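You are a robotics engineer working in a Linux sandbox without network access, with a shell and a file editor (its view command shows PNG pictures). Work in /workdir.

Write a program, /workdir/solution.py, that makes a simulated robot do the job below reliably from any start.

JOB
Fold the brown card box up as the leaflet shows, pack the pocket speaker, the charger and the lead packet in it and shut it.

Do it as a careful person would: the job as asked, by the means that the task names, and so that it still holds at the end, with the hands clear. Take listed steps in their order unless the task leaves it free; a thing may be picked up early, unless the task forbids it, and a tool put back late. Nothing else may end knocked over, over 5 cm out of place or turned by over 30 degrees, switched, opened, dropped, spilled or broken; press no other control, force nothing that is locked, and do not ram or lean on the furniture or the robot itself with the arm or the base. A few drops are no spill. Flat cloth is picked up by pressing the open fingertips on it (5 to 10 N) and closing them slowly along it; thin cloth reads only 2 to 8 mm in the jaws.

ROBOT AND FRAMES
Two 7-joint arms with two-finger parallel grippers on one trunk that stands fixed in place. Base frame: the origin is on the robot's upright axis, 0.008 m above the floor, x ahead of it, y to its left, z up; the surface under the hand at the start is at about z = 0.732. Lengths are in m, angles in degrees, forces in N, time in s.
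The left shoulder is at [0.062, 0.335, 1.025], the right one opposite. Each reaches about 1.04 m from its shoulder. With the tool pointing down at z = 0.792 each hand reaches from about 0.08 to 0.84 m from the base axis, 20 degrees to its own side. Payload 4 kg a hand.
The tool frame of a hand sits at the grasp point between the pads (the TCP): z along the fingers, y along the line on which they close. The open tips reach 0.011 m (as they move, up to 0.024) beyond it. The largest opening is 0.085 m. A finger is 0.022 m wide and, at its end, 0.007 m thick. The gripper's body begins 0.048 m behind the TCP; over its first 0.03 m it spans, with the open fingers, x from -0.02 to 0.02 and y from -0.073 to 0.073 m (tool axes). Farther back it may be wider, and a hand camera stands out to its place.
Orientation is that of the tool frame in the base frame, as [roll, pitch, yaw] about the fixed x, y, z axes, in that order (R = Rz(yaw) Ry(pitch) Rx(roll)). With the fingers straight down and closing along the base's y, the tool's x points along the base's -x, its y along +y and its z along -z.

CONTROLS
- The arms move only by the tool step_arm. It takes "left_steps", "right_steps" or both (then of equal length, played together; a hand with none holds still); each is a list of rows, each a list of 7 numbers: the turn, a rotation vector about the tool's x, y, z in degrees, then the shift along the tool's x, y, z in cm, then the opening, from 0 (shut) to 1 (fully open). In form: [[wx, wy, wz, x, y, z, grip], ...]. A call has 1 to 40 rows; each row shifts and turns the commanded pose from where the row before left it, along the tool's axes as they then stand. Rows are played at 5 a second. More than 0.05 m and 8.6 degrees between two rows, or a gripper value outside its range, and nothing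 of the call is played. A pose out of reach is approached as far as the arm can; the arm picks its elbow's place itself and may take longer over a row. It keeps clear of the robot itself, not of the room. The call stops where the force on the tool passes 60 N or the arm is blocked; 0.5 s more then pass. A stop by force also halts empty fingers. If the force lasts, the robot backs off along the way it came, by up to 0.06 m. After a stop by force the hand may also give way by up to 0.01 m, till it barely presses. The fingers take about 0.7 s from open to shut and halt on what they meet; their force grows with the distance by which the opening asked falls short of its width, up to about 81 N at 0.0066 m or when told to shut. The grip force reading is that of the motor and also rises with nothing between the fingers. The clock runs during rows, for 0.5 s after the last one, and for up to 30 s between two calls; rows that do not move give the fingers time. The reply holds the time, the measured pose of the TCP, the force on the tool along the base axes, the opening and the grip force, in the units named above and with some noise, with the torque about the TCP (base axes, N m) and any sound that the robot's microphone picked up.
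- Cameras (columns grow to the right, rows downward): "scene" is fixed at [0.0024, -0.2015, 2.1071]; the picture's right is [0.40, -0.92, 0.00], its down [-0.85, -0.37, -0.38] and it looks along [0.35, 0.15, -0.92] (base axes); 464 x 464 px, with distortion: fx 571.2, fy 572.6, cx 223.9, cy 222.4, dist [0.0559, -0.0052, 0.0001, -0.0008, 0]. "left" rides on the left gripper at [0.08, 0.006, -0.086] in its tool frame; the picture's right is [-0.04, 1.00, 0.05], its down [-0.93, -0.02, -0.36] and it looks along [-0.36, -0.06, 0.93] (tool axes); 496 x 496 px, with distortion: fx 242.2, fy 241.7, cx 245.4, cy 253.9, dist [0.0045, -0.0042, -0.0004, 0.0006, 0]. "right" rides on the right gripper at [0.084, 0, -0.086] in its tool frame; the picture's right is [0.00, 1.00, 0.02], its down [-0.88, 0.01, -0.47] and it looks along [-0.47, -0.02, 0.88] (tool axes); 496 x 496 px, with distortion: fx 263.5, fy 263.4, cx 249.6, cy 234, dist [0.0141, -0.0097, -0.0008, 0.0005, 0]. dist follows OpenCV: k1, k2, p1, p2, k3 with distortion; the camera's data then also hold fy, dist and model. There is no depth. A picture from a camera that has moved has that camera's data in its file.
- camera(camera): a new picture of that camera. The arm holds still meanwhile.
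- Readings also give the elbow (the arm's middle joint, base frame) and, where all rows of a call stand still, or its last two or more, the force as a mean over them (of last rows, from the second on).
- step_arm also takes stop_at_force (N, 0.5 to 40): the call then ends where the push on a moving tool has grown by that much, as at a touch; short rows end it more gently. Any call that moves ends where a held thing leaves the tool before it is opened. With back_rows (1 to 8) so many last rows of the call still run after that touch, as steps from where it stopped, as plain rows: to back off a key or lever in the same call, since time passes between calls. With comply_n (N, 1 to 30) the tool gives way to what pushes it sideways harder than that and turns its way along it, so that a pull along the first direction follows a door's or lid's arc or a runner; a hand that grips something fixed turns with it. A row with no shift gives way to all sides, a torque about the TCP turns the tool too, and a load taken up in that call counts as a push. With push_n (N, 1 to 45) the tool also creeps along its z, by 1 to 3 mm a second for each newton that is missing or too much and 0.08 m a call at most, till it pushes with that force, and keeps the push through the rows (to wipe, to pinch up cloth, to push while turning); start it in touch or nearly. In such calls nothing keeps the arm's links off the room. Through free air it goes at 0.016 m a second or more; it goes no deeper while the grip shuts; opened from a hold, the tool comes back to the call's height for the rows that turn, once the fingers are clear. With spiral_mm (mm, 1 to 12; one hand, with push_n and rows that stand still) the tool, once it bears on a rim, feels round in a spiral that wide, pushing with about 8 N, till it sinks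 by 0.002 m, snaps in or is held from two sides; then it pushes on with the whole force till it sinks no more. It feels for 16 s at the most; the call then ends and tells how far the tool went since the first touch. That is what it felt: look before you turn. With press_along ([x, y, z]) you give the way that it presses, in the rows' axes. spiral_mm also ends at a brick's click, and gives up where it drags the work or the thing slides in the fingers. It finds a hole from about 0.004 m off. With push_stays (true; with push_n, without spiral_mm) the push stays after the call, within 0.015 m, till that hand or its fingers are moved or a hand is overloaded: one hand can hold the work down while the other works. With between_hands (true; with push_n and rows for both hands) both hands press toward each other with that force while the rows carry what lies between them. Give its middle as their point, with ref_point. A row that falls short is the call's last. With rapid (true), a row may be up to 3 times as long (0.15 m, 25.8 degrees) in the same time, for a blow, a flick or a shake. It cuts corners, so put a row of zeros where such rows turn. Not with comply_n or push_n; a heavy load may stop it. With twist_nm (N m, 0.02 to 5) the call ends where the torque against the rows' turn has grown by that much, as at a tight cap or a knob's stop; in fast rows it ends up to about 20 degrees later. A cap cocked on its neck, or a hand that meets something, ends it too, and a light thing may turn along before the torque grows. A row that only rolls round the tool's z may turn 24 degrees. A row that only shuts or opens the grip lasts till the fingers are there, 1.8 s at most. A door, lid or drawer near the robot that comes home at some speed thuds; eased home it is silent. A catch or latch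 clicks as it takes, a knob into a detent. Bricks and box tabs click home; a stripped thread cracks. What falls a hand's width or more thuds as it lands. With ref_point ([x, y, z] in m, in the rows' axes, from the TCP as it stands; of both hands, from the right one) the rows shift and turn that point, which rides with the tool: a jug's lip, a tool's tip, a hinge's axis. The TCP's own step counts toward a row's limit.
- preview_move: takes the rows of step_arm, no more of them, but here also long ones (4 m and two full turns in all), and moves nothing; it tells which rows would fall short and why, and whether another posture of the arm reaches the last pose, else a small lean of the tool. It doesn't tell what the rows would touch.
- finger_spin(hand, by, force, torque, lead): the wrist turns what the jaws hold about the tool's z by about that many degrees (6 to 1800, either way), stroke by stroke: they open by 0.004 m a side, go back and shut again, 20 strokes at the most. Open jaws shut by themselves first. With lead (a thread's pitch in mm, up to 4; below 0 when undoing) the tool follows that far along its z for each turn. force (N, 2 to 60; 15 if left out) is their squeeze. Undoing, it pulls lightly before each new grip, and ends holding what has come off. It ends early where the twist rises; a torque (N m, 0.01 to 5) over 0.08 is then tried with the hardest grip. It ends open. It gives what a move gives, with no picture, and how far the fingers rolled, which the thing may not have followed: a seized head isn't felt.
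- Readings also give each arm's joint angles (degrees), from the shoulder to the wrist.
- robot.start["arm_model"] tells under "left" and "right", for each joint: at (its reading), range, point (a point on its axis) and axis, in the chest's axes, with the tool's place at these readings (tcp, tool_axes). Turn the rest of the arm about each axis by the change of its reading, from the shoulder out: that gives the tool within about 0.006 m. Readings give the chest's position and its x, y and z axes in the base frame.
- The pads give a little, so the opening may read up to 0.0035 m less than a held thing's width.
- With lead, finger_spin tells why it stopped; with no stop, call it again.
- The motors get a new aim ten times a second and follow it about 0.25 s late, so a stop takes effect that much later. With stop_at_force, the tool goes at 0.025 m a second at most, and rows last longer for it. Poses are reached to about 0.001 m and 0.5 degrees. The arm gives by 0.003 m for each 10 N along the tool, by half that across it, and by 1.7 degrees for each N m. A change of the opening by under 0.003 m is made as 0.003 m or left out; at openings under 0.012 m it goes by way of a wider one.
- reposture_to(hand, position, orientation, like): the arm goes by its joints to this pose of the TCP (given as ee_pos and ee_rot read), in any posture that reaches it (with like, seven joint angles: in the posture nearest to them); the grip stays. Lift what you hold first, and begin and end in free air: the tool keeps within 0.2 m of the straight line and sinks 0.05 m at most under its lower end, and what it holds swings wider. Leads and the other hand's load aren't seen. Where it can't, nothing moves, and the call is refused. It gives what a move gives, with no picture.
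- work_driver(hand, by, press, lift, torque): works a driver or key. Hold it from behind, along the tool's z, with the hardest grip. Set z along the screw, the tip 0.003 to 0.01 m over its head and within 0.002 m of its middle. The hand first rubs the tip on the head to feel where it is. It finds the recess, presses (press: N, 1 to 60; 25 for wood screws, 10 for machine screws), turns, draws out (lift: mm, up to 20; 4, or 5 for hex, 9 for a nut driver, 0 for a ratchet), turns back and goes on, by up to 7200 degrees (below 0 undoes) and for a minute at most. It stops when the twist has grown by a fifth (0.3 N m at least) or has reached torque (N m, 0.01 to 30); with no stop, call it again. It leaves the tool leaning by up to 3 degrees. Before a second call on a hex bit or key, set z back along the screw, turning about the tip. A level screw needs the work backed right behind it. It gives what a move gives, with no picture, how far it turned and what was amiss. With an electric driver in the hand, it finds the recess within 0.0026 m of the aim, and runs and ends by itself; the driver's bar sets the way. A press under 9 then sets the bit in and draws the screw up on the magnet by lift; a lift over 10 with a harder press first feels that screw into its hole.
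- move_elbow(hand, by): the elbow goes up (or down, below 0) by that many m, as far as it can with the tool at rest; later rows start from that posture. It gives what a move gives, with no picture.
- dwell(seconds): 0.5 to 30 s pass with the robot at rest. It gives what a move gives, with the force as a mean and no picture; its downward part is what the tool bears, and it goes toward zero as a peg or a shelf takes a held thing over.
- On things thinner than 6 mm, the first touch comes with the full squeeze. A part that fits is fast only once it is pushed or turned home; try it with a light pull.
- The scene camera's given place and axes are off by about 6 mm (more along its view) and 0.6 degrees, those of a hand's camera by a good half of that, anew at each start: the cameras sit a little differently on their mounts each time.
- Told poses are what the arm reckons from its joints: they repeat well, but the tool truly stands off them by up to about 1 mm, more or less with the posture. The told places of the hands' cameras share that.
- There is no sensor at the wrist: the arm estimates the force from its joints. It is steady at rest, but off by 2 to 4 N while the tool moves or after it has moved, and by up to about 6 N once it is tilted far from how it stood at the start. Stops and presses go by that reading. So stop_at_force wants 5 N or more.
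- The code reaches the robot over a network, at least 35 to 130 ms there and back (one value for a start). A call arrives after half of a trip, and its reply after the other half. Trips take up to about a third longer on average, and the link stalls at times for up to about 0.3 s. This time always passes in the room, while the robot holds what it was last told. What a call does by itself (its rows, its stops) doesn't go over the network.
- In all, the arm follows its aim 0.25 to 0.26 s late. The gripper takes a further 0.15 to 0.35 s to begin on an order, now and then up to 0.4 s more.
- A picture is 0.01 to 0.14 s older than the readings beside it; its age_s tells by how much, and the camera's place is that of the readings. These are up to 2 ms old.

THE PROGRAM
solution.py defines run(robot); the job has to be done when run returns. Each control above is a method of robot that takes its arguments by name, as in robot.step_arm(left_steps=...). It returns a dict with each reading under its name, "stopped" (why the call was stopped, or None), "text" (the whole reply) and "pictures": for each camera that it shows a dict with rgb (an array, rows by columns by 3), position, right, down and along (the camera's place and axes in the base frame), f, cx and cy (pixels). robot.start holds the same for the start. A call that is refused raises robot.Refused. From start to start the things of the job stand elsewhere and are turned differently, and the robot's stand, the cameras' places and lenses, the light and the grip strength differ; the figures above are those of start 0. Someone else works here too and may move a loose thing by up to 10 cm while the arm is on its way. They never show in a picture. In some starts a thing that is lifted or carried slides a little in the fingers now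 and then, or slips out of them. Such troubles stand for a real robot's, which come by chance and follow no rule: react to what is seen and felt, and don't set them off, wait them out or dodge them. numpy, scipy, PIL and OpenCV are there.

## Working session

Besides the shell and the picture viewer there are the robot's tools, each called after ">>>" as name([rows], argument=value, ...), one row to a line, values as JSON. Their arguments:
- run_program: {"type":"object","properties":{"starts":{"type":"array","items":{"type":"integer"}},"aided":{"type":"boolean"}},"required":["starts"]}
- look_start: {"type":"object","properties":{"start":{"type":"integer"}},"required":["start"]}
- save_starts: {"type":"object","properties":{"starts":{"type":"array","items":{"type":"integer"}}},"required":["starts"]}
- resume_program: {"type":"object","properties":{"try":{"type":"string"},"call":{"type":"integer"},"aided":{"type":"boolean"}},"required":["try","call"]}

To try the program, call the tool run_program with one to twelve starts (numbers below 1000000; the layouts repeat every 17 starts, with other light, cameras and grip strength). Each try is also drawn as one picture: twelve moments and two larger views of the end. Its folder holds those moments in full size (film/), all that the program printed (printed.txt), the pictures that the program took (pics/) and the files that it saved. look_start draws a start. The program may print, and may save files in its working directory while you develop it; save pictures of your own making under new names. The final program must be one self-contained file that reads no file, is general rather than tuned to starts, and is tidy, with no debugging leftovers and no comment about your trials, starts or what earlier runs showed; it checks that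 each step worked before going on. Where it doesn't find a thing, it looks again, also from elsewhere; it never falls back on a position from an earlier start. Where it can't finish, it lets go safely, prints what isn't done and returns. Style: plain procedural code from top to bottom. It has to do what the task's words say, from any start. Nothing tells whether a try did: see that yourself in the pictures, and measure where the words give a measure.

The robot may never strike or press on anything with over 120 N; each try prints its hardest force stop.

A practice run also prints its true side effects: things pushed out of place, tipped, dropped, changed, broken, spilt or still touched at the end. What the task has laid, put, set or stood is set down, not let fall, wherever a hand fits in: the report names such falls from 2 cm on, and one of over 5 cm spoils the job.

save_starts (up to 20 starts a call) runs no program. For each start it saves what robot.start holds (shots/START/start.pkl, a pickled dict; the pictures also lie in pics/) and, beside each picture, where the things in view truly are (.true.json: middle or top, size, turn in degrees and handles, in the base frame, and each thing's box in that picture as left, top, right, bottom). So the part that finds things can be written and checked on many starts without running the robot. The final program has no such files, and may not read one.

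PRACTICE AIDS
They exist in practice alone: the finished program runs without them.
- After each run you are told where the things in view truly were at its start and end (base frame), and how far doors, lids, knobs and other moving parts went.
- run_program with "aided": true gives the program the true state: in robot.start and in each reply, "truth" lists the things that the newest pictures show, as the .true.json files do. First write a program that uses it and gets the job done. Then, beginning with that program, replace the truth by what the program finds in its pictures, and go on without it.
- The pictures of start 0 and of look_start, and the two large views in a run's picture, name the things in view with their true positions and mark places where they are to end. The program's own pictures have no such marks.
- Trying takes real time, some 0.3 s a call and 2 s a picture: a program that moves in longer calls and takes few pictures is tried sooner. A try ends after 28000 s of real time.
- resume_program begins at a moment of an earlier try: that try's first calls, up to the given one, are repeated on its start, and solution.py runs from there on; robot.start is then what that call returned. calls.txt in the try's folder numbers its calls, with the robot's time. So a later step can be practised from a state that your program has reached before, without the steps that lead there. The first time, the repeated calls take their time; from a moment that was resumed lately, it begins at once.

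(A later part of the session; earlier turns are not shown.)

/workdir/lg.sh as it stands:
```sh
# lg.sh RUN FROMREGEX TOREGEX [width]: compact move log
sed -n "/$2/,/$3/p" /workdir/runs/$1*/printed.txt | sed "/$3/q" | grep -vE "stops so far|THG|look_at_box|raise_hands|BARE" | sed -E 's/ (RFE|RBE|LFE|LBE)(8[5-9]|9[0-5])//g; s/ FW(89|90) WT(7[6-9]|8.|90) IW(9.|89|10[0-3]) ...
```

>>> resume_program(try="072_start134", call=166, aided=true)

```text
start 134: the program ran to its end; ended at 391 s after 37 calls; force stops 0; side effects: none; picture: runs/077_start134/film.png
truly, at the start (base frame, m): brown card box middle [0.506, -0.006, 0.75], turned -76.0 degrees; pocket speaker middle [0.539, -0.192, 0.759], turned 73.0 degrees; brown card box inside top [0.507, -0.005, 0.752], turned -76.0 degrees; charger middle [0.648, 0.201, 0.759], turned 144.0 degrees; lead packet middle [0.37, 0.175, 0.758], turned -130.0 degrees; brown card box right front ear middle [0.454, -0.132, 0.75], turned to -0.0 degrees (shut 90.0, open 0.0); brown card box right side middle [0.533, -0.112, 0.75], turned to 0.0 degrees (shut 90.0, open 0.0); brown card box right back ear middle [0.609, -0.092, 0.75], turned to 0.0 degrees (shut 90.0, open 0.0); leaflet middle [0.729, -0.354, 0.882], turned -91.0 degrees; brown card box front wall middle [0.429, -0.026, 0.75], turned to -0.0 degrees (shut 90.0, open 0.0); brown card box wall top middle [0.404, -0.032, 0.75], turned to -0.0 degrees (shut 90.0, open 0.0); brown card box inner wall middle [0.379, -0.038, 0.75], turned to 0.0 degrees (shut 90.0, open 0.0); brown card box right lid wing middle [0.681, -0.062, 0.75], turned to 0.0 degrees (shut 90.0, open 0.0); brown card box back wall middle [0.583, 0.014, 0.75], turned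 to -0.0 degrees (shut 90.0, open 0.0); brown card box left side middle [0.479, 0.1, 0.75], turned to 0.0 degrees (shut 90.0, open 0.0); brown card box left back ear middle [0.555, 0.119, 0.75], turned to 0.0 degrees (shut 90.0, open 0.0)
truly, at the end (base frame, m): brown card box middle [0.475, 0.111, 0.751], turned -88.0 degrees; pocket speaker middle [0.539, -0.192, 0.759], turned 73.0 degrees; brown card box inside top [0.477, 0.111, 0.752], turned -88.0 degrees; charger middle [0.702, 0.315, 0.759], turned 143.0 degrees; lead packet middle [0.409, 0.339, 0.758], turned -129.0 degrees; brown card box right side middle [0.478, 0.024, 0.773], turned to 89.7 degrees (shut 90.0, open 0.0); brown card box left side middle [0.472, 0.197, 0.773], turned to 90.7 degrees (shut 90.0, open 0.0); brown card box right back ear middle [0.53, 0.052, 0.773], turned to 90.6 degrees (shut 90.0, open 0.0); brown card box left back ear middle [0.526, 0.174, 0.773], turned to 90.1 degrees (shut 90.0, open 0.0); brown card box wall top middle [0.421, 0.109, 0.795], turned to 91.9 degrees (shut 90.0, open 0.0); brown card box inner wall middle [0.425, 0.109, 0.773], turned to 87.2 degrees (shut 90.0, open 0.0); brown card box front wall middle [0.418, 0.109, 0.773], turned to 89.4 degrees (shut 90.0, open 0.0); brown card box back wall middle [0.554, 0.114, 0.751], turned to 0.0 degrees (shut 90.0, open 0.0); brown card box left lid wing middle [0.627, 0.215, 0.751], turned to 0.3 degrees (shut 90.0, open 0.0); brown card box right lid wing middle [0.634, 0.019, 0.751], turned to 0.0 degrees (shut 90.0, open 0.0); brown card box lid middle [0.628, 0.117, 0.751], turned to -0.0 degrees (shut 90.0, open 0.0)
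truly, parts that move: brown card box right front ear turns from 90 (shut) to 0 (open) degrees: -0 at the start, -2 to 155.6 on the way, 89.6 at the end; brown card box right side turns from 90 (shut) to 0 (open) degrees: 0 at the start, 0 to 135.3 on the way, 89.7 at the end; brown card box right back ear turns from 90 (shut) to 0 (open) degrees: 0 at the start, -2 to 154.1 on the way, 90.6 at the end; brown card box front wall turns from 90 (shut) to 0 (open) degrees: -0 at the start, -0 to 90.7 on the way, 89.4 at the end; brown card box wall top turns from 90 (shut) to 0 (open) degrees: -0 at the start, -0 to 93.3 on the way, 91.9 at the end; brown card box inner wall turns from 90 (shut) to 0 (open) degrees: 0 at the start, -3.7 to 121.1 on the way, 87.2 at the end; brown card box right lid wing turns from 90 (shut) to 0 (open) degrees: 0 at the start, 0 to 0 on the way, 0 at the end; brown card box back wall turns from 90 (shut) to 0 (open) degrees: -0 at the start, -0.2 to 0.3 on the way, 0 at the end
```

>>> resume_program(try="072_start125", call=164, aided=true)

```text
start 125: the program ran to its end; ended at 403 s after 51 calls; force stops 0; side effects: none; picture: runs/078_start125/film.png
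truly, at the start (base frame, m): brown card box middle [0.461, 0.165, 0.738], turned -43.0 degrees; pocket speaker middle [0.535, 0.434, 0.746], turned -28.0 degrees; brown card box inside top [0.463, 0.166, 0.739], turned -43.0 degrees; charger middle [0.47, -0.052, 0.746], turned -33.0 degrees; lead packet middle [0.375, 0.472, 0.746], turned -14.0 degrees; brown card box inner wall middle [0.372, 0.07, 0.738], turned to 0.0 degrees (shut 90.0, open 0.0); brown card box wall top middle [0.389, 0.088, 0.738], turned to -0.0 degrees (shut 90.0, open 0.0); brown card box front wall middle [0.407, 0.107, 0.738], turned to -0.0 degrees (shut 90.0, open 0.0); brown card box right front ear middle [0.484, 0.03, 0.738], turned to -0.0 degrees (shut 90.0, open 0.0); brown card box left front ear middle [0.326, 0.18, 0.738], turned to -0.0 degrees (shut 90.0, open 0.0); brown card box right side middle [0.541, 0.09, 0.738], turned to 0.0 degrees (shut 90.0, open 0.0); brown card box left side middle [0.382, 0.24, 0.738], turned to 0.0 degrees (shut 90.0, open 0.0); brown card box back wall middle [0.516, 0.222, 0.738], turned to -0.0 degrees (shut 90.0, open 0.0); brown card box right back ear middle [0.595, 0.147, 0.738], turned to 0.0 degrees (shut 90.0, open 0.0); brown card box left back ear middle [0.436, 0.297, 0.738], turned to 0.0 degrees (shut 90.0, open 0.0); brown card box left lid wing middle [0.497, 0.345, 0.738], turned to 0.0 degrees (shut 90.0, open 0.0)
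truly, at the end (base frame, m): brown card box middle [0.453, 0.202, 0.738], turned -84.0 degrees; pocket speaker middle [0.535, 0.46, 0.746], turned -28.0 degrees; brown card box inside top [0.455, 0.202, 0.74], turned -84.0 degrees; charger middle [0.505, -0.09, 0.746], turned -33.0 degrees; lead packet middle [0.375, 0.472, 0.746], turned -14.0 degrees; brown card box left back ear middle [0.499, 0.272, 0.764], turned to 89.5 degrees (shut 90.0, open 0.0); brown card box left side middle [0.443, 0.291, 0.76], turned to 80.4 degrees (shut 90.0, open 0.0); brown card box right front ear middle [0.406, 0.13, 0.768], turned to 86.7 degrees (shut 90.0, open 0.0); brown card box left front ear middle [0.393, 0.257, 0.765], turned to 90.5 degrees (shut 90.0, open 0.0); brown card box wall top middle [0.348, 0.19, 0.738], turned to -0.0 degrees (shut 90.0, open 0.0); brown card box front wall middle [0.374, 0.193, 0.738], turned to 0.0 degrees (shut 90.0, open 0.0); brown card box inner wall middle [0.323, 0.187, 0.738], turned to 0.0 degrees (shut 90.0, open 0.0); brown card box back wall middle [0.532, 0.21, 0.738], turned to -0.0 degrees (shut 90.0, open 0.0); brown card box right side middle [0.463, 0.109, 0.76], turned to 72.5 degrees (shut 90.0, open 0.0); brown card box right back ear middle [0.512, 0.139, 0.767], turned to 92.9 degrees (shut 90.0, open 0.0); brown card box left lid wing middle [0.597, 0.316, 0.738], turned to 0.1 degrees (shut 90.0, open 0.0)
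truly, parts that move: brown card box inner wall turns from 90 (shut) to 0 (open) degrees: 0 at the start, 0 to 0.1 on the way, 0 at the end; brown card box wall top turns from 90 (shut) to 0 (open) degrees: -0 at the start, -0.1 to 1.1 on the way, -0 at the end; brown card box front wall turns from 90 (shut) to 0 (open) degrees: -0 at the start, -0 to 0.8 on the way, 0 at the end; brown card box right front ear turns from 90 (shut) to 0 (open) degrees: -0 at the start, -0.2 to 148.3 on the way, 86.7 at the end; brown card box left front ear turns from 90 (shut) to 0 (open) degrees: -0 at the start, -3.3 to 155.1 on the way, 90.5 at the end; brown card box right side turns from 90 (shut) to 0 (open) degrees: 0 at the start, 0 to 134.2 on the way, 72.5 at the end; brown card box left side turns from 90 (shut) to 0 (open) degrees: 0 at the start, 0 to 136 on the way, 80.4 at the end; brown card box back wall turns from 90 (shut) to 0 (open) degrees: -0 at the start, -0 to 0.3 on the way, -0 at the end
```

```bash
cd /workdir && for r in 076 077 078; do ./lg.sh $r 'step 6' 'END' 215 | sed 's/ err.*//' | awk 'NR==6||NR==8||NR>13' | head -22; done
```

```text
172 303 raise:1206 R[0 -72 37] e[0 0 0] F[0 0 -1] w84.8/0 | RS73
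175 314 raise:1209 R[-1 -64 38] e[1 0 -2] F[0 -1 2] w84.8/0 | RS73
186 334 fold:1278 L[-86 12 20] e[0 0 0] F[1 0 1] w2.8/69 | RS73
188 337 raise:1201 R[0 -121 14] e[0 0 0] F[0 1 0] w85.0/0 | RS73
189 342 raise:1206 R[0 -71 39] e[0 -1 -1] F[-1 -1 0] w85.0/0 | RS73
191 348 raise:1208 R[0 -123 12] e[0 -1 0] F[-1 0 1] w85.0/0 | RS73
192 352 raise:1209 R[0 -62 38] e[0 -1 -2] F[0 -1 0] w85.0/0 | RS73
193 356 raise:1210 R[0 -100 29] e[0 -1 -2] F[0 -1 1] w0.0/56 | RS73
the right hand does not hold the inner wall; trying again
195 360 let:347 L[-86 27 78] e[0 0 0] F[1 1 -1] w22.8/0 R[0 -100 90] e[0 -1 -2] F[0 0 1] w0.0/56 | RS73 LS80
LOC 199 [0.94] 456 185 263
200 370 fold:1276 L[-92 12 20] e[0 0 0] F[1 1 1] w36.4/0 R[60 -110 151] e[0 0 -1] F[0 2 0] w85.0/0 | RS73 LS80
203 372 fold:1278 L[-87 12 20] e[0 0 -1] F[0 1 -1] w2.8/69 | RS73
205 375 raise:1201 R[0 -120 14] e[0 0 0] F[-1 1 1] w85.0/0 | RS73
206 380 raise:1206 R[0 -71 38] e[0 -1 0] F[-1 -1 0] w85.0/0 | RS73
208 386 raise:1208 R[0 -123 12] e[0 -1 -1] F[0 0 0] w85.0/0 | RS73
209 390 raise:1209 R[-1 -63 38] e[1 0 -2] F[-1 0 0] w85.0/0 | RS73
210 394 raise:1210 R[0 -100 29] e[0 -1 -2] F[0 0 0] w0.0/60 | RS73
Stopped, as the right hand does not hold the inner wall. Not done: folding and locking the front wall
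212 398 let:347 L[-87 28 79] e[0 0 0] F[2 2 -1] w22.8/0 R[-1 -99 90] e[0 -1 -2] F[-1 0 0] w0.0/60 | RS73 LS80
END 213 t=400 RS73 LS80
176 315 raise:1206 R[1 -78 41] e[-1 7 -3] F[4 -11 8] w85.0/1 L[-89 21 22] e[3 -8 -3] F[-4 10 3] w3.2/35 | FW1 WT19 IW35 RS74
179 326 raise:1209 R[0 -66 37] e[0 2 -1] F[1 -3 3] w85.0/0 | FW9 WT22 IW54 RS74
187 353 roll:1237 R[34 -63 33] e[2 -2 -3] F[-1 1 4] w83.2/2 | FW88 WT40 IW68 RS82
188 357 fold:1243 R[35 -42 37] e[1 0 -1] F[-3 -2 0] w35.6/3 | FW87 WT38 IW77 RS82
189 360 fold:1244 R[36 -44 8] e[0 -1 -3] F[0 -1 5] w27.6/3 | FW89 WT40 IW114 RS86
190 363 fold:1245 R[36 -53 10] e[0 -1 0] F[1 -1 -1] w9.2/27 | FW91 WT58 IW121 RS88 LS91
192 367 fold:1287 L[-87 13 75] e[1 0 0] F[0 0 0] w30.0/0 | FW91 WT59 IW120 RS88 LS91
193 370 lock:1257 L[-59 -53 59] e[0 1 0] F[0 1 2] w0.0/32 | FW91 WT59 IW120 RS88 LS91
194 373 lock:1259 L[-59 -52 54] e[-1 0 -12] F[0 -5 32] w0.0/32 R[36 -52 9] e[0 -1 1] F[0 3 -4] w9.2/26 | FW90 WT60 IW119 RS88 LS91
>> 195 ['heard: click, click']
195 375 lock:1260 R[36 -53 11] e[0 0 -1] F[1 0 1] w10.4/0 L[-59 -50 52] e[-1 -2 -10] F[1 0 24] w0.0/30 | LS91
196 377 lock:1265 L[-59 -50 51] e[-1 -2 -16] F[0 -2 37] w0.0/30 R[36 -53 12] e[0 0 -2] F[1 1 0] w14.4/0 | FW91 WT89 IW91 LS91
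197 377 bear:316 L[-59 -50 51] e[-1 -2 -17] F[0 -3 41] w0.0/30 | FW91 WT90 IW90 LS91
199 388 fold:1289 L[-88 -49 121] e[0 0 0] F[0 1 0] w0.0/32 R[36 -52 112] e[0 -1 -2] F[0 0 1] w30.4/0 | FW89 WT92 IW87 LS91
LOC 203 [0.95] 475 110 272
The box is folded, packed and shut.
END 203 t=390 FW89 WT92 IW87 LS91
174 308 raise:1206 R[0 -71 39] e[0 -1 -1] F[-1 -1 -1] w85.0/0 | RS72
177 318 raise:1209 R[0 -63 37] e[0 0 -1] F[-1 0 2] w85.0/0 | RS72
188 337 fold:1278 L[-86 12 20] e[0 0 0] F[-1 -1 0] w2.9/37 | RS72
190 340 raise:1201 R[0 -121 14] e[0 0 0] F[0 -2 1] w85.0/0 | RS72
191 345 raise:1206 R[0 -71 39] e[0 -1 -1] F[0 -1 -1] w85.0/0 | RS72
193 351 raise:1208 R[0 -124 12] e[0 0 0] F[1 1 2] w85.0/0 | RS72
194 355 raise:1209 R[0 -64 37] e[0 0 -1] F[0 -1 0] w85.0/0 | RS72
195 359 raise:1210 R[0 -100 29] e[0 -1 -2] F[0 0 1] w0.0/35 | RS72
the right hand does not hold the inner wall; trying again
197 363 let:347 L[-87 28 78] e[1 0 0] F[1 -2 0] w22.9/0 R[0 -99 91] e[0 -1 -2] F[0 0 -1] w0.0/35 | RS72 LS80
LOC 201 [0.92] 454 202 276
202 373 fold:1276 L[-91 12 19] e[-1 0 1] F[0 0 0] w36.0/0 R[60 -109 151] e[0 -1 -1] F[0 1 0] w84.8/0 | RS72 LS80
205 375 fold:1278 L[-86 13 20] e[-1 -1 0] F[0 -1 2] w2.9/38 | RS72
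207 378 raise:1201 R[-1 -121 15] e[1 0 -2] F[-1 0 -1] w84.8/0 | RS72
208 384 raise:1206 R[0 -71 38] e[0 -1 -1] F[-1 0 -1] w84.8/0 | RS72
210 389 raise:1208 R[1 -123 13] e[-1 -1 -1] F[0 -1 0] w84.8/0 | RS72
211 394 raise:1209 R[-1 -63 37] e[1 -1 -1] F[0 1 1] w84.8/0 | RS72
212 398 raise:1210 R[-1 -100 29] e[1 -1 -2] F[-2 0 2] w0.0/34 | RS72
Stopped, as the right hand does not hold the inner wall. Not done: folding and locking the front wall
214 402 let:347 L[-85 28 78] e[-1 0 0] F[0 -1 -1] w22.9/0 R[-1 -99 91] e[0 -1 -2] F[0 0 -1] w0.0/34 | RS72 LS80
END 215 t=403 RS72 LS80
```

```bash
cd /workdir && wc -l src/* && cat src/70_fold.py
```

```text
  151 src/10_head.py
  199 src/20_move.py
  203 src/30_see.py
  214 src/40_table.py
  135 src/50_survey.py
  145 src/60_things.py
  481 src/70_fold.py
   38 src/90_run.py
 1566 total
# ---------------------------------------------------------------- bringing the blank round

def slide_blank(route):
    """Slide the flat blank along a route with the shut fingers of each hand in one of its notches."""
    def in_notch(hand, height, step=40):
        way = SIDE[hand] * facing
        point = (way * NOTCH[0], NOTCH[1])
        if room("edge", to_base((*point, 0))) < 15:
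            height = max(height, -0.4)
        return spot((*point, height), pointing(90 + 90 * way), 0, step)

    def apart(hand):
        place, axes, width, step = in_notch(hand, 100)
        return vec(place[0], to_base((0, NOTCH[1], 0))[1] - 140 * SIDE[hand], place[2]), axes, width, step

    facing = -np.sign(sin((route[0][2] + route[-1][2]) / 2))
    glide({hand: [apart(hand), in_notch(hand, 60), in_notch(hand, 12, 20)] for hand in HANDS})
    check_place()
    move({hand: [in_notch(hand, -1.5, 4)] for hand in HANDS})
    for leg in np.array_split(route, len(route) // 12 + 1):
        if max(fingertips(hand)[2] for hand in HANDS) > CARD - 0.8:
            break
        paths = {hand: [] for hand in HANDS}
        for pose in leg:
            set_box(*pose)
            for hand in HANDS:
                paths[hand].append(in_notch(hand, -1.5, 8))
        move(paths)
    glide({hand: [in_notch(hand, 60, 20), apart(hand)] for hand in HANDS})


def bring_blank():
    """Slide and turn the blank to where it is folded."""
    goal = plan_work_pose()
    for _ in range(12):
        inspect_box()
        if np.linalg.norm(box["at"][:2] - goal[:2]) < 15 and abs(wrap(box["yaw"] - goal[2])) < 6:
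            return
        route = plan_route(goal)
        if clear_away(route):
            continue
        half_turns = np.floor(route[:, 2] / 180)
        if sin(route[0][2]) > sin(10):
            route = route[:np.argmax(half_turns != half_turns[0]) + 1]
        slide_blank(route)
    raise Trouble("the blank can't be brought round")


def prepare():
    """Measure the box and see that nothing lies where the fingers will come."""
    for _ in range(5):
        inspect_box()
        if not clear_away([box_pose()]):
            return
    raise Trouble("the things stay in the way")


# ---------------------------------------------------------------- sides and ears

def over_base(hand, x, z, step=40):
    return spot((x, 0, z), pointing(outward(hand), 25, outward(hand)), 0, step)


def pin_base(hand, x, force):
    """Press the base down with the shut fingertips.

    On a slippery table the box goes along with them as the arm gives sideways.
    """
    check_place()
    move({hand: [over_base(hand, x, -7, 5)]})
    bear_down(hand, force)
    box["at"] = to_base(-deflection(hand) * (1, 1, 0))


def fold_side(hand):
    """Lift a side's edge, get under it and bend it well past upright, so that it stays up."""
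    def pad(x, z, step=40, lean=0, turn=0):
        axes = pointing(outward(hand) + SIDE[hand] * turn, lean, outward(hand))
        return spot((SIDE[hand] * (86.5 + x + 4.5 * sin(turn)), 0, z), axes, 0, step, (-11, 0, 0))

    def on_edge(angle, push, lift):
        give = vec(-push * cos(angle) - lift * sin(angle), lift * cos(angle) - push * sin(angle)) / (1.15, 2.6)
        return pad(45 * cos(angle) + 1.5 * sin(angle) + give[0], 1.5 + 45 * sin(angle) - 1.5 * cos(angle) + give[1],
                   1.3, turn=20)

    def on_face(angle, radius=35, gap=1.5, step=8):
        return pad(radius * cos(angle) + gap * sin(angle), 1.5 + radius * sin(angle) - gap * cos(angle), step,
                   np.clip((angle - 60) / 2, 0, 25))

    def lift_edge(push):
        move({hand: [pad(55, 8, 12, turn=20), pad(53.5, -1, 5, turn=20), on_edge(0, push, -2.5)]})
        x, _, z = fingertips(hand)
        slid_to = to_base((x - SIDE[hand] * 143.5, 0, 0)) if z < CARD - 1 else box["at"]
        move({hand: [on_edge(angle, push, 0) for angle in range(0, 41, 8)]})
        wait(1)
        lifted = abs(deflection(hand)[0]) > 2.3
        box["at"] = slid_to
        move({hand: [on_edge(40, 0, 0), pad(52, 26, 8, turn=20)]})
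        return lifted

    prepare()
    glide({OTHER[hand]: [over_base(OTHER[hand], 0, z) for z in (75, 14)], hand: [pad(53.5, 75), pad(53.5, 8)]})
    pin_base(OTHER[hand], 0, 37)
    if box["folds"][hand + " side"] < 10 and not any(lift_edge(push) for push in (15, 19, 23)):
        expect({hand + " side": 0}, range(0, 91, 10))
        raise Trouble(f"the {hand} side's edge does not come up")
    expect({hand + " side": 75}, range(0, 91, 10))
    move({hand: [pad(49.5, 2, 12), on_face(3, 40, 0, 4), on_face(10, 35, 0, 4)]
          + [on_face(angle) for angle in (*range(20, 121, 10), 128, 134, 137)]})
    wait(7)
    glide({hand: [on_face(angle, 37, step=12) for angle in (120, 100, 80, 60)] + [pad(28.5, 75)]})
    check_folds([hand + " side"], 60)


def fold_ears(hand):
    """Sweep the two ears of a raised side inward, well past square."""
    def on_ear(end, angle, z=16, gap=0, step=14):
        along, behind = vec(-way * sin(angle), end * cos(angle)), vec(way * cos(angle), end * sin(angle))
        finger = max(abs(behind) @ (11, 5), abs(behind) @ (8, 12))
        crease = vec(way * (91.5 if angle < 20 else 86.5), end * 53.2)
        return spot((*crease + (36 - 2 * end) * along + (1.5 + finger + gap) * behind, z), axes, 0, step)

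    prepare()
    way, axes = SIDE[hand], pointing(outward(hand))
    gap = 45 * cos(box["folds"][hand + " side"] - 20) + 4
    glide({OTHER[hand]: [over_base(OTHER[hand], -way * 45, z) for z in (75, 14)],
           hand: [spot((way * 110, 0, 80), axes)]})
    pin_base(OTHER[hand], -way * 45, 28)
    ears = {hand + " front ear": -1, hand + " back ear": 1}
    for ear, end in ears.items():
        glide({hand: [on_ear(end, 0, 75, gap, 40), on_ear(end, 0, 16, gap, 25)]})
        expect({ear: 90}, range(0, 120, 15))
        move({hand: [on_ear(end, angle) for angle in (*range(0, 91, 15), 100, 115, 130, 145, 158)]})
        wait(6)
        glide({hand: [on_ear(end, 143, step=9), on_ear(end, 128, 30), on_ear(end, 113, 45), on_ear(end, 103, 75, step=20)]})
    check_folds(ears, 60)
    expect(dict.fromkeys(ears, 90))


# ---------------------------------------------------------------- front wall

def raise_front_wall():
    """Lift the inner wall's edge with one finger, pinch it and carry it up till the front wall stands.

    The first stroke leaves the edge a little raised, so that the second meets it well above the fingertip.
    Near the table's edge the finger comes in just over the top, so as not to catch on it.
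    """
    def outer(y, z, step=5, lean=5):
        return spot((0, y, z), pointing(0, lean, -90), OPEN, step, (0, OPEN / 2, 0))

    def middle(y, z, width, step=8):
        return spot((0, y, z), pointing(0), width, step)

    glide({RIGHT: [outer(-163, 120, 40), outer(-163, 10, 40)]})
    expect({"inner wall": 20}, range(-45, 136, 15))
    low = 1.3 if room("edge", to_base((0, -160, 0))) < 15 else -1
    press = [outer(-160, low), outer(-150, low), outer(-137, -1), outer(-137, -1)]
    rise = [outer(-129, 20), outer(-122, 28), outer(-114, 34)]
    move({RIGHT: press + [outer(-134, 10, 1.5)] + rise})
    wait(2)
    move({RIGHT: [outer(-135, 38), outer(-166, 38, 10), outer(-166, 8, 10)]})
    move({RIGHT: press + [outer(-134, 10)] + rise + [outer(-106, 36, lean=0)]})
    move({RIGHT: [middle(-101, 34, 24, 5), middle(-101, 27, 16, 3), middle(-101, 27, 1)]})
    check_grip(RIGHT, 1, "inner wall")
    expect({"front wall": 50}, range(0, 100, 15))
    move({RIGHT: [middle(-55 - 45.3 * cos(angle), 27 + 45.3 * sin(angle), 1)
                  for angle in (10, 20, 30, 45, 60, 75, 90, 94)]})
    wait(4)
    glide({RIGHT: [middle(-55, 72, 1), middle(-75, 72, 48, 4), middle(-85, 110, 48, 40)]})


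def astride(y, z, width, lean=0, step=3, x=36, yaw=-90):
    """The right hand over the front wall, given by the tip of the finger that is inside the box."""
    return spot((x, y, z), pointing(90 + yaw, lean, yaw), width, step, (0, -width / 2, 0))


def roll_inner_wall():
    """Roll the inner wall over the ears with one finger, while the other sets the right side upright.

    That finger then swings round the corner to the front.
    """
    def rolling(y, z, lean, outer_x, yaw, step=8):
        return astride(y, z, OPEN, lean, step, outer_x - OPEN * cos(lean) * cos(yaw), yaw)

    wide = 99 + 45 * cos(box["folds"]["right side"])
    glide({RIGHT: [rolling(-130, 150, 25, wide, 15, 40), rolling(-130, 62, 25, wide, 15, 25)]})
    expect({"wall top": 45})
    move({RIGHT: [rolling(-85, 66, 27, wide, 15), rolling(-55, 70, 29, wide, 15), rolling(-55, 70, 29, 85, 15),
                  rolling(-35, 68, 28, 85, 8), rolling(-15, 58, 20, 85, 0), rolling(-11, 45, 14, 85, 0)]})
    move({RIGHT: [astride(-24 + 11 * cos(yaw), 41, OPEN, 14, 8, x, yaw)
                  for x, yaw in ((22, -10), (28, -35), (32, -60), (36, -90))]})


def fold_inner_wall_down():
    """Close the fingers astride the front wall, so that one backs it and the other folds the inner wall against it."""
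    move({RIGHT: [astride(-25, 40, 36, 14, 1.6)] * 2})
    move({RIGHT: [astride(-29, 25, 31, 8)] + [astride(-32, 5, 27)] * 3})
    move({RIGHT: [astride(-41, 8, 17), astride(-50, 10, 6)] + [astride(-53, 10, 0)] * 5})
    check_grip(RIGHT, 3, "front wall")


def lock_tabs():
    """Press the front wall's top down and ease the right fingers till both tabs have clicked into the base.

    Tabs that have come down beside their slots are freed by lifting off the top between two presses.
    """
    def on_top(z, step=30):
        return spot((-70, -52, z), pointing(180, 20, 180), 0, step, (11, 0, 0))

    glide({LEFT: [spot((-100, -30, 90), pointing(150, 20, 180)), on_top(70), on_top(56)]})
    for height, width in ((38, 10), (35, 9), (55, 9), (34, 9), (31, 10), (55, 9), (30, 9), (30, 10)):
        move({LEFT: [on_top(height, 3)] * 4, RIGHT: [astride(-53, 10, 0)]})
        move({RIGHT: [astride(-53 + width / 2, 10, width)] * 6})
        if box["clicks"] >= 2:
            break
    else:
        raise Trouble("the inner wall's tabs have not clicked")
    move({LEFT: [on_top(32, 3)] * 4, RIGHT: [astride(-46, 10, 14)]})
    bear_down(LEFT, 41)
    wait(7)


def fold_front_wall():
    """Fold the front wall up and its inner wall down over the ears, with the left hand holding the left side."""
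    def on_side(x, z, width, step=40):
        return spot((x, 12, z), pointing(90, 15, 90), width, step)

    prepare()
    glide({LEFT: [on_side(-92, 110, 36), on_side(-92, 20, 36, 20)], RIGHT: [spot((60, -110, 150), pointing(0), OPEN)]})
    check_place()
    move({LEFT: [on_side(-86.5, 20, 12, 2), on_side(-86.5, 20, 0)]})
    check_grip(LEFT, 1, "left side")
    if box["folds"]["front wall"] < 25:
        raise_front_wall()
    if box["folds"]["wall top"] + box["folds"]["inner wall"] < 90:
        roll_inner_wall()
    else:
        glide({RIGHT: [astride(-24, 120, OPEN, 14, 40), astride(-24, 52, OPEN, 14, 20)]})
    fold_inner_wall_down()
    glide({LEFT: [on_side(-86.5, 20, 30)] * 4 + [on_side(-86.5, 75, 30, 20)]})
    lock_tabs()
    glide({LEFT: [shifted(tool_pose(LEFT), (0, 0, 12), 6)] * 3 + [shifted(tool_pose(LEFT), (-30, 0, 70))],
           RIGHT: [astride(-38, 10, 30, step=20)] * 3 + [astride(-38, 110, 30, step=25)]})
    walls = dict.fromkeys(("front wall", "left side", "right side"), 90)
    expect({"wall top": 80, "inner wall": 100, **{panel: 90 for panel in PANELS if "ear" in panel}})
    expect(walls, range(30, 100, 15))
    check_folds(walls, 80)
    expect(walls)


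# ---------------------------------------------------------------- back wall, wings and flap

def against(point, normal, axes, gap=0, step=10):
    """A waypoint at which the shut fingertips touch a panel at a point of its middle plane, from along its normal."""
    corners = np.array([(i * x, j * y, z) for x, y, z in ((11, 4.5, 0), (11, 7, -3), (8, 13, -7))
                        for i in (1, -1) for j in (1, -1)]) @ axes.T
    depths = -corners @ normal
    contact = np.average(corners, axis=0, weights=np.exp((depths - depths.max()) / 2))
    return spot(point - contact + normal * (contact @ normal + depths.max() + CARD / 2 + gap), axes, 0, step)


def bending(crease, flat, radius, angle, axes, gap=0, step=10):
    """A waypoint behind a panel that is bent by an angle from the way it pointed flat toward the box's front."""
    flat, front = vec(*flat), vec(0, -1, 0)
    return against(vec(*crease) + radius * (flat * cos(angle) + front * sin(angle)),
                   flat * sin(angle) - front * cos(angle), axes, gap, step)


def on_tray(tilt, point, axes, width=0, step=15):
    """A waypoint that rides on the tray while it is lifted and tipped forward."""
    return spot(vec(0, -58, 1.4 * tilt) + rot("x", tilt) @ (point + vec(0, 58, 0)), rot("x", tilt) @ axes, width, step)


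def on_lid(back_wall, x, distance):
    """A point on the back wall and lid, lying in one plane, at a distance from the base."""
    return vec(x, 56.5 + distance * cos(back_wall), CARD / 2 + distance * sin(back_wall))


def lid_from_above(hand, x, width=0, z=128, step=30):
    return spot((x, 56.5, z), pointing(outward(hand), 22, outward(hand)), width, step)


def take_lid(hand, x):
    """Pinch the upright lid from above."""
    aside = spot((SIDE[hand] * 140, 30, 215), pointing(outward(hand) + 35 * SIDE[hand], 22, outward(hand)), 40)
    glide({hand: [aside, lid_from_above(hand, x, 40, 215)]})
    glide({hand: [lid_from_above(hand, x, 40, step=15)]})
    move({hand: [lid_from_above(hand, x)]})
    check_grip(hand, 1, "lid")


def on_front_wall(hand, z, width, y=-55):
    return spot((SIDE[hand] * 45, y, z), pointing(outward(hand), 15, outward(hand)), width)


def take_front_wall(hand):
    aside = spot((SIDE[hand] * 120, -50, 130), pointing(outward(hand) + 20 * SIDE[hand], 25, outward(hand)), 36)
    glide({hand: [aside, on_front_wall(hand, 90, 40, -59), on_front_wall(hand, 18, 40, -59)]})
    move({hand: [on_front_wall(hand, 18, 0, -59), on_front_wall(hand, 18, 0)]})
    check_grip(hand, 3, "front wall")
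    move({hand: [on_front_wall(hand, 13, 0)]})


def leave_front_wall(hand):
    glide({hand: [on_front_wall(hand, 16, 36)] * 3 + [on_front_wall(hand, 100, 36)]})


def raise_back_wall():
    """Tip the tray so that the left hand can take the lid, fold the back wall up and hand the lid to the right hand."""
    def on_wall(tilt, width=0, z=14):
        return on_tray(tilt, vec(28, -53.2, z), pointing(0), width)

    def from_left(tilt, back_wall, x=-58, width=0, step=15):
        return on_tray(tilt, on_lid(back_wall, x, 88), rot("x", back_wall) @ pointing(90, 90, 180), width, step)

    start = box["folds"]["back wall"]
    tilt = np.clip((50 - start) / 2, 0, 20)
    glide({RIGHT: [on_wall(0, 36, 90), on_wall(0, 36)],
           LEFT: [spot((-170, 30, 170), pointing(90, 30, 180), 40), from_left(tilt, start, -150, 40, 40)]})
    check_place()
    move({RIGHT: [on_wall(0)]})
    check_grip(RIGHT, 3, "front wall")
    move({RIGHT: [on_wall(angle) for angle in np.linspace(0, tilt, 6)]}, holding=True)
    move({LEFT: [from_left(tilt, start, width=40), from_left(tilt, start)]})
    check_grip(LEFT, 1, "lid")
    expect({"back wall": 88}, range(0, 80, 8))
    shares = np.linspace(0, 1, 13)
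    move({RIGHT: [on_wall(tilt * (1 - share ** 2)) for share in shares],
          LEFT: [from_left(tilt * (1 - share ** 2), start + (90 - start) * share) for share in shares]}, holding=True)
    wait(3)
    glide({RIGHT: [on_wall(0, 34)] * 3 + [on_wall(0, 34, 84)]})
    take_lid(RIGHT, -8)
    glide({LEFT: [from_left(0, 90, width=30)] * 3 + [from_left(0, 90, -150, 30, 30)]})


def catch_lid():
    """Draw a lid that already stands off the table upright, and pinch it with the right hand."""
    def behind_flap(angle, gap=0, rise=0, step=12):
        return spot(on_lid(angle, 0, 184) + (0, 2 + gap, rise - 28), pointing(0), 50, step, (0, -25, 0))

    start = box["folds"]["back wall"]
    glide({RIGHT: [spot((80, 80, 220), pointing(0), 50), behind_flap(start, 20, 70, 40), behind_flap(start, 20, 3, 20)]})
    take_front_wall(LEFT)
    expect({"back wall": 88}, range(0, 80, 8))
    move({RIGHT: [behind_flap(angle) for angle in np.linspace(start, 90, 9)]
          + [lid_from_above(RIGHT, -8, 14, step=4), lid_from_above(RIGHT, -8)]})
    check_grip(RIGHT, 1, "lid")
    leave_front_wall(LEFT)


def fold_wing(hand):
    """Sweep a wing of the upright lid forward and nearly flat onto the lid."""
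    def on_wing(angle, gap=0, step=10):
        return bending((way * 81.9, 56.5, 112), (way, 0, 0), 27, angle, axes, gap, step)

    way = SIDE[hand]
    axes = rot("x", 12) @ pointing(90, 35, 0) if hand == RIGHT else rot("z", 12) @ pointing(90, 65, 180)
    glide({hand: [spot((way * 165, 50, 112), axes), spot((way * 165, 95, 112), axes), on_wing(0, 14, 25)]})
    expect({hand + " wing": 90}, range(0, 120, 15))
    move({hand: [on_wing(angle) for angle in range(0, 169, 14)]})
    wait(6)
    glide({hand: [on_wing(140, 3), on_wing(110, 5), on_wing(80, 10), spot((way * 150, 20, 130), axes)]})
    search_fold(look(), hand + " wing", range(0, 120, 15))
    if box["folds"][hand + " wing"] < 50:
        raise Trouble(f"the {hand} wing is not folded")


def pass_lid():
    """Go hand over hand along the lid's top, till the left hand holds it near the right wing."""
    take_lid(LEFT, -52)
    for hand, start, end in ((RIGHT, -8, 54), (LEFT, -52, 10)):
        move({hand: [lid_from_above(hand, start, 14)] * 3 + [lid_from_above(hand, end, 14, step=15)] * 2
              + [lid_from_above(hand, end)]})
        check_grip(hand, 1, "lid")
    glide({RIGHT: [lid_from_above(RIGHT, 54, 30)] * 3 + [lid_from_above(RIGHT, 160, 30, 150)]})


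def fold_flap():
    """Pinch the flap and lay the lid back under it, with the right hand holding the front wall."""
    def on_flap(back_wall, lean, depth=10, width=0, step=12):
        return spot(on_lid(back_wall, -25, 148.2), pointing(180, lean, -90), width, step, (0, 0, depth))

    take_front_wall(RIGHT)
    move({LEFT: [lid_from_above(LEFT, 10, 7)] * 3 + [on_flap(90, 0, width=7)] * 2 + [on_flap(90, 0)]})
    check_grip(LEFT, 1, "flap")
    expect({"back wall": 28}, range(0, 80, 8))
    expect({"flap": 68}, range(0, 120, 10))
    move({LEFT: [on_flap(90 - 80 * share, 38 * share) for share in np.linspace(0, 1, 12)]}, holding=True)
    wait(5)
    move({LEFT: [on_flap(10 + 55 * share, 38 + 2 * share) for share in np.linspace(0, 1, 8)]}, holding=True)
    wait(3)
    glide({LEFT: [on_flap(55, 35), on_flap(55, 35, width=30), on_flap(55, 35, 70, 30, 25)]})
    leave_front_wall(RIGHT)


def fold_lid():
    """Fold the back wall up, then the lid's two wings and its flap."""
    prepare()
    if box["folds"]["flap"] < 50:
        if box["folds"]["left wing"] < 20:
            raise_back_wall()
        else:
            catch_lid()
        fold_wing(LEFT)
        pass_lid()
        fold_wing(RIGHT)
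        fold_flap()
    check_folds(["left wing", "right wing", "flap"], 50)
    expect({"left wing": 90, "right wing": 90, "flap": 68})


# ---------------------------------------------------------------- shutting

def over_lid(back_wall, lid, radius=85, gap=0, rise=0, step=12):
    """The open right hand over the lid's end, with its rear finger on the outside of the lid."""
    hinge, tilt = on_lid(back_wall, -25, 45.1) + (0, gap, rise), back_wall + lid - 90
    along = rot("x", tilt) @ vec(0, 2, radius) if tilt > 0 else rot("x", tilt) @ vec(0, 0, 103) + (0, 2, -16)
    return spot(hinge + along, pointing(0, np.clip(0.3 * tilt, 0, 18), -90), 70, step, (0, -35, 0))


def over_crease(lid, flap, radius, step=4):
    """The right fingers astride the flap's crease, one tip on the lid and the other on the flap at a radius."""
    crease = vec(-25, 57.5 - 103.1 * sin(lid), 46.6 + 103.1 * cos(lid))
    lean = np.degrees(np.arcsin((1.5 + radius * sin(flap) - 1.5 * cos(flap)) / 38)) + lid - 90
    return spot(crease + rot("x", lid + flap) @ vec(0, 1.5, radius), pointing(0, lean, -90), 38, step, (0, 19, 0))


def behind_box(y, z, step=30):
    return spot((-25, y + 11, z), pointing(90, 40, 180), 0, step)


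def swing_lid():
    """Draw the lid up and most of the way over, with the left hand pressing on a front corner."""
    def on_corner(z, step=40):
        return spot((-87, -47, z), pointing(180, 25, 180), 0, step)

    start, lid = box["folds"]["back wall"], box["folds"]["lid"]
    glide({LEFT: [on_corner(130), on_corner(58)],
           RIGHT: [spot((80, 80, 210), pointing(0), 70), over_lid(start, lid, 85, 20, 70, 40),
                   over_lid(start, lid, 85, 20, 3, 20)]})
    check_place()
    move({LEFT: [on_corner(35, 4)]})
    if fingertips(LEFT)[2] < 43:
        raise Trouble("the left hand has missed the corner")
    expect({"back wall": 90, "lid": 65}, range(0, 91, 10))
    move({RIGHT: [over_lid(angle, lid, gap=-5 * (angle + lid < 55)) for angle in np.linspace(start, 90, 9)]
          + [over_lid(90, angle) for angle in np.linspace(lid, 65, 8)[1:]]})
    move({RIGHT: [spot((-25, -20, 84.5), pointing(0, -5, -90), 70, 4, (0, -35, 0))]
          + [over_crease(65, flap, 26, 3) for flap in (30, 30, 50, 70, 70)]})
    if opening(RIGHT) > 42:
        raise Trouble("the finger has met the flap's edge")
    check_place()


def tuck_flap():
    """Bend the flap in behind the front wall, with the left hand as a stop behind the box."""
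    glide({LEFT: [shifted(tool_pose(LEFT), (-12, -5, 18), 8), spot((-150, 0, 80), pointing(135, 35, 180)),
                  shifted(behind_box(85, 40), (-90, 0, 0)), behind_box(72, 32)]})
    move({LEFT: [behind_box(56, 32, 4)]})
    move({RIGHT: [over_crease(65, 90, 26), over_crease(65, 114, 26), over_crease(65, 114, 26)]})
    move({RIGHT: [over_crease(69, 114, 24), over_crease(73, 110, 20), over_crease(77, 102, 15),
                  over_crease(80, 96, 11), over_crease(82, 92, 8)]})
    move({RIGHT: [spot((-25, -7, 57), pointing(0, 6, -90), 70, 2, (0, -35, 0))]})


def shut_box():
    """Swing the lid over, tuck its flap in and press it down."""
    inspect_box()
    if box["folds"]["back wall"] + box["folds"]["lid"] < 160:
        swing_lid()
        tuck_flap()
    else:
        glide({LEFT: [behind_box(75, 130), behind_box(75, 32)], RIGHT: [over_lid(90, 70, rise=20, step=30)]})
    move({RIGHT: [over_lid(90, angle, 70, step=3) for angle in (85, 89, 92)]})
    wait(8)
    glide({RIGHT: [over_lid(90, 90, 70, rise=20, step=3)], LEFT: [behind_box(75, 36, 4)]})
    expect({"back wall": 88, "lid": 92}, range(0, 91, 10))
    wait(3)
    check_folds(["back wall", "lid"], 80)
```

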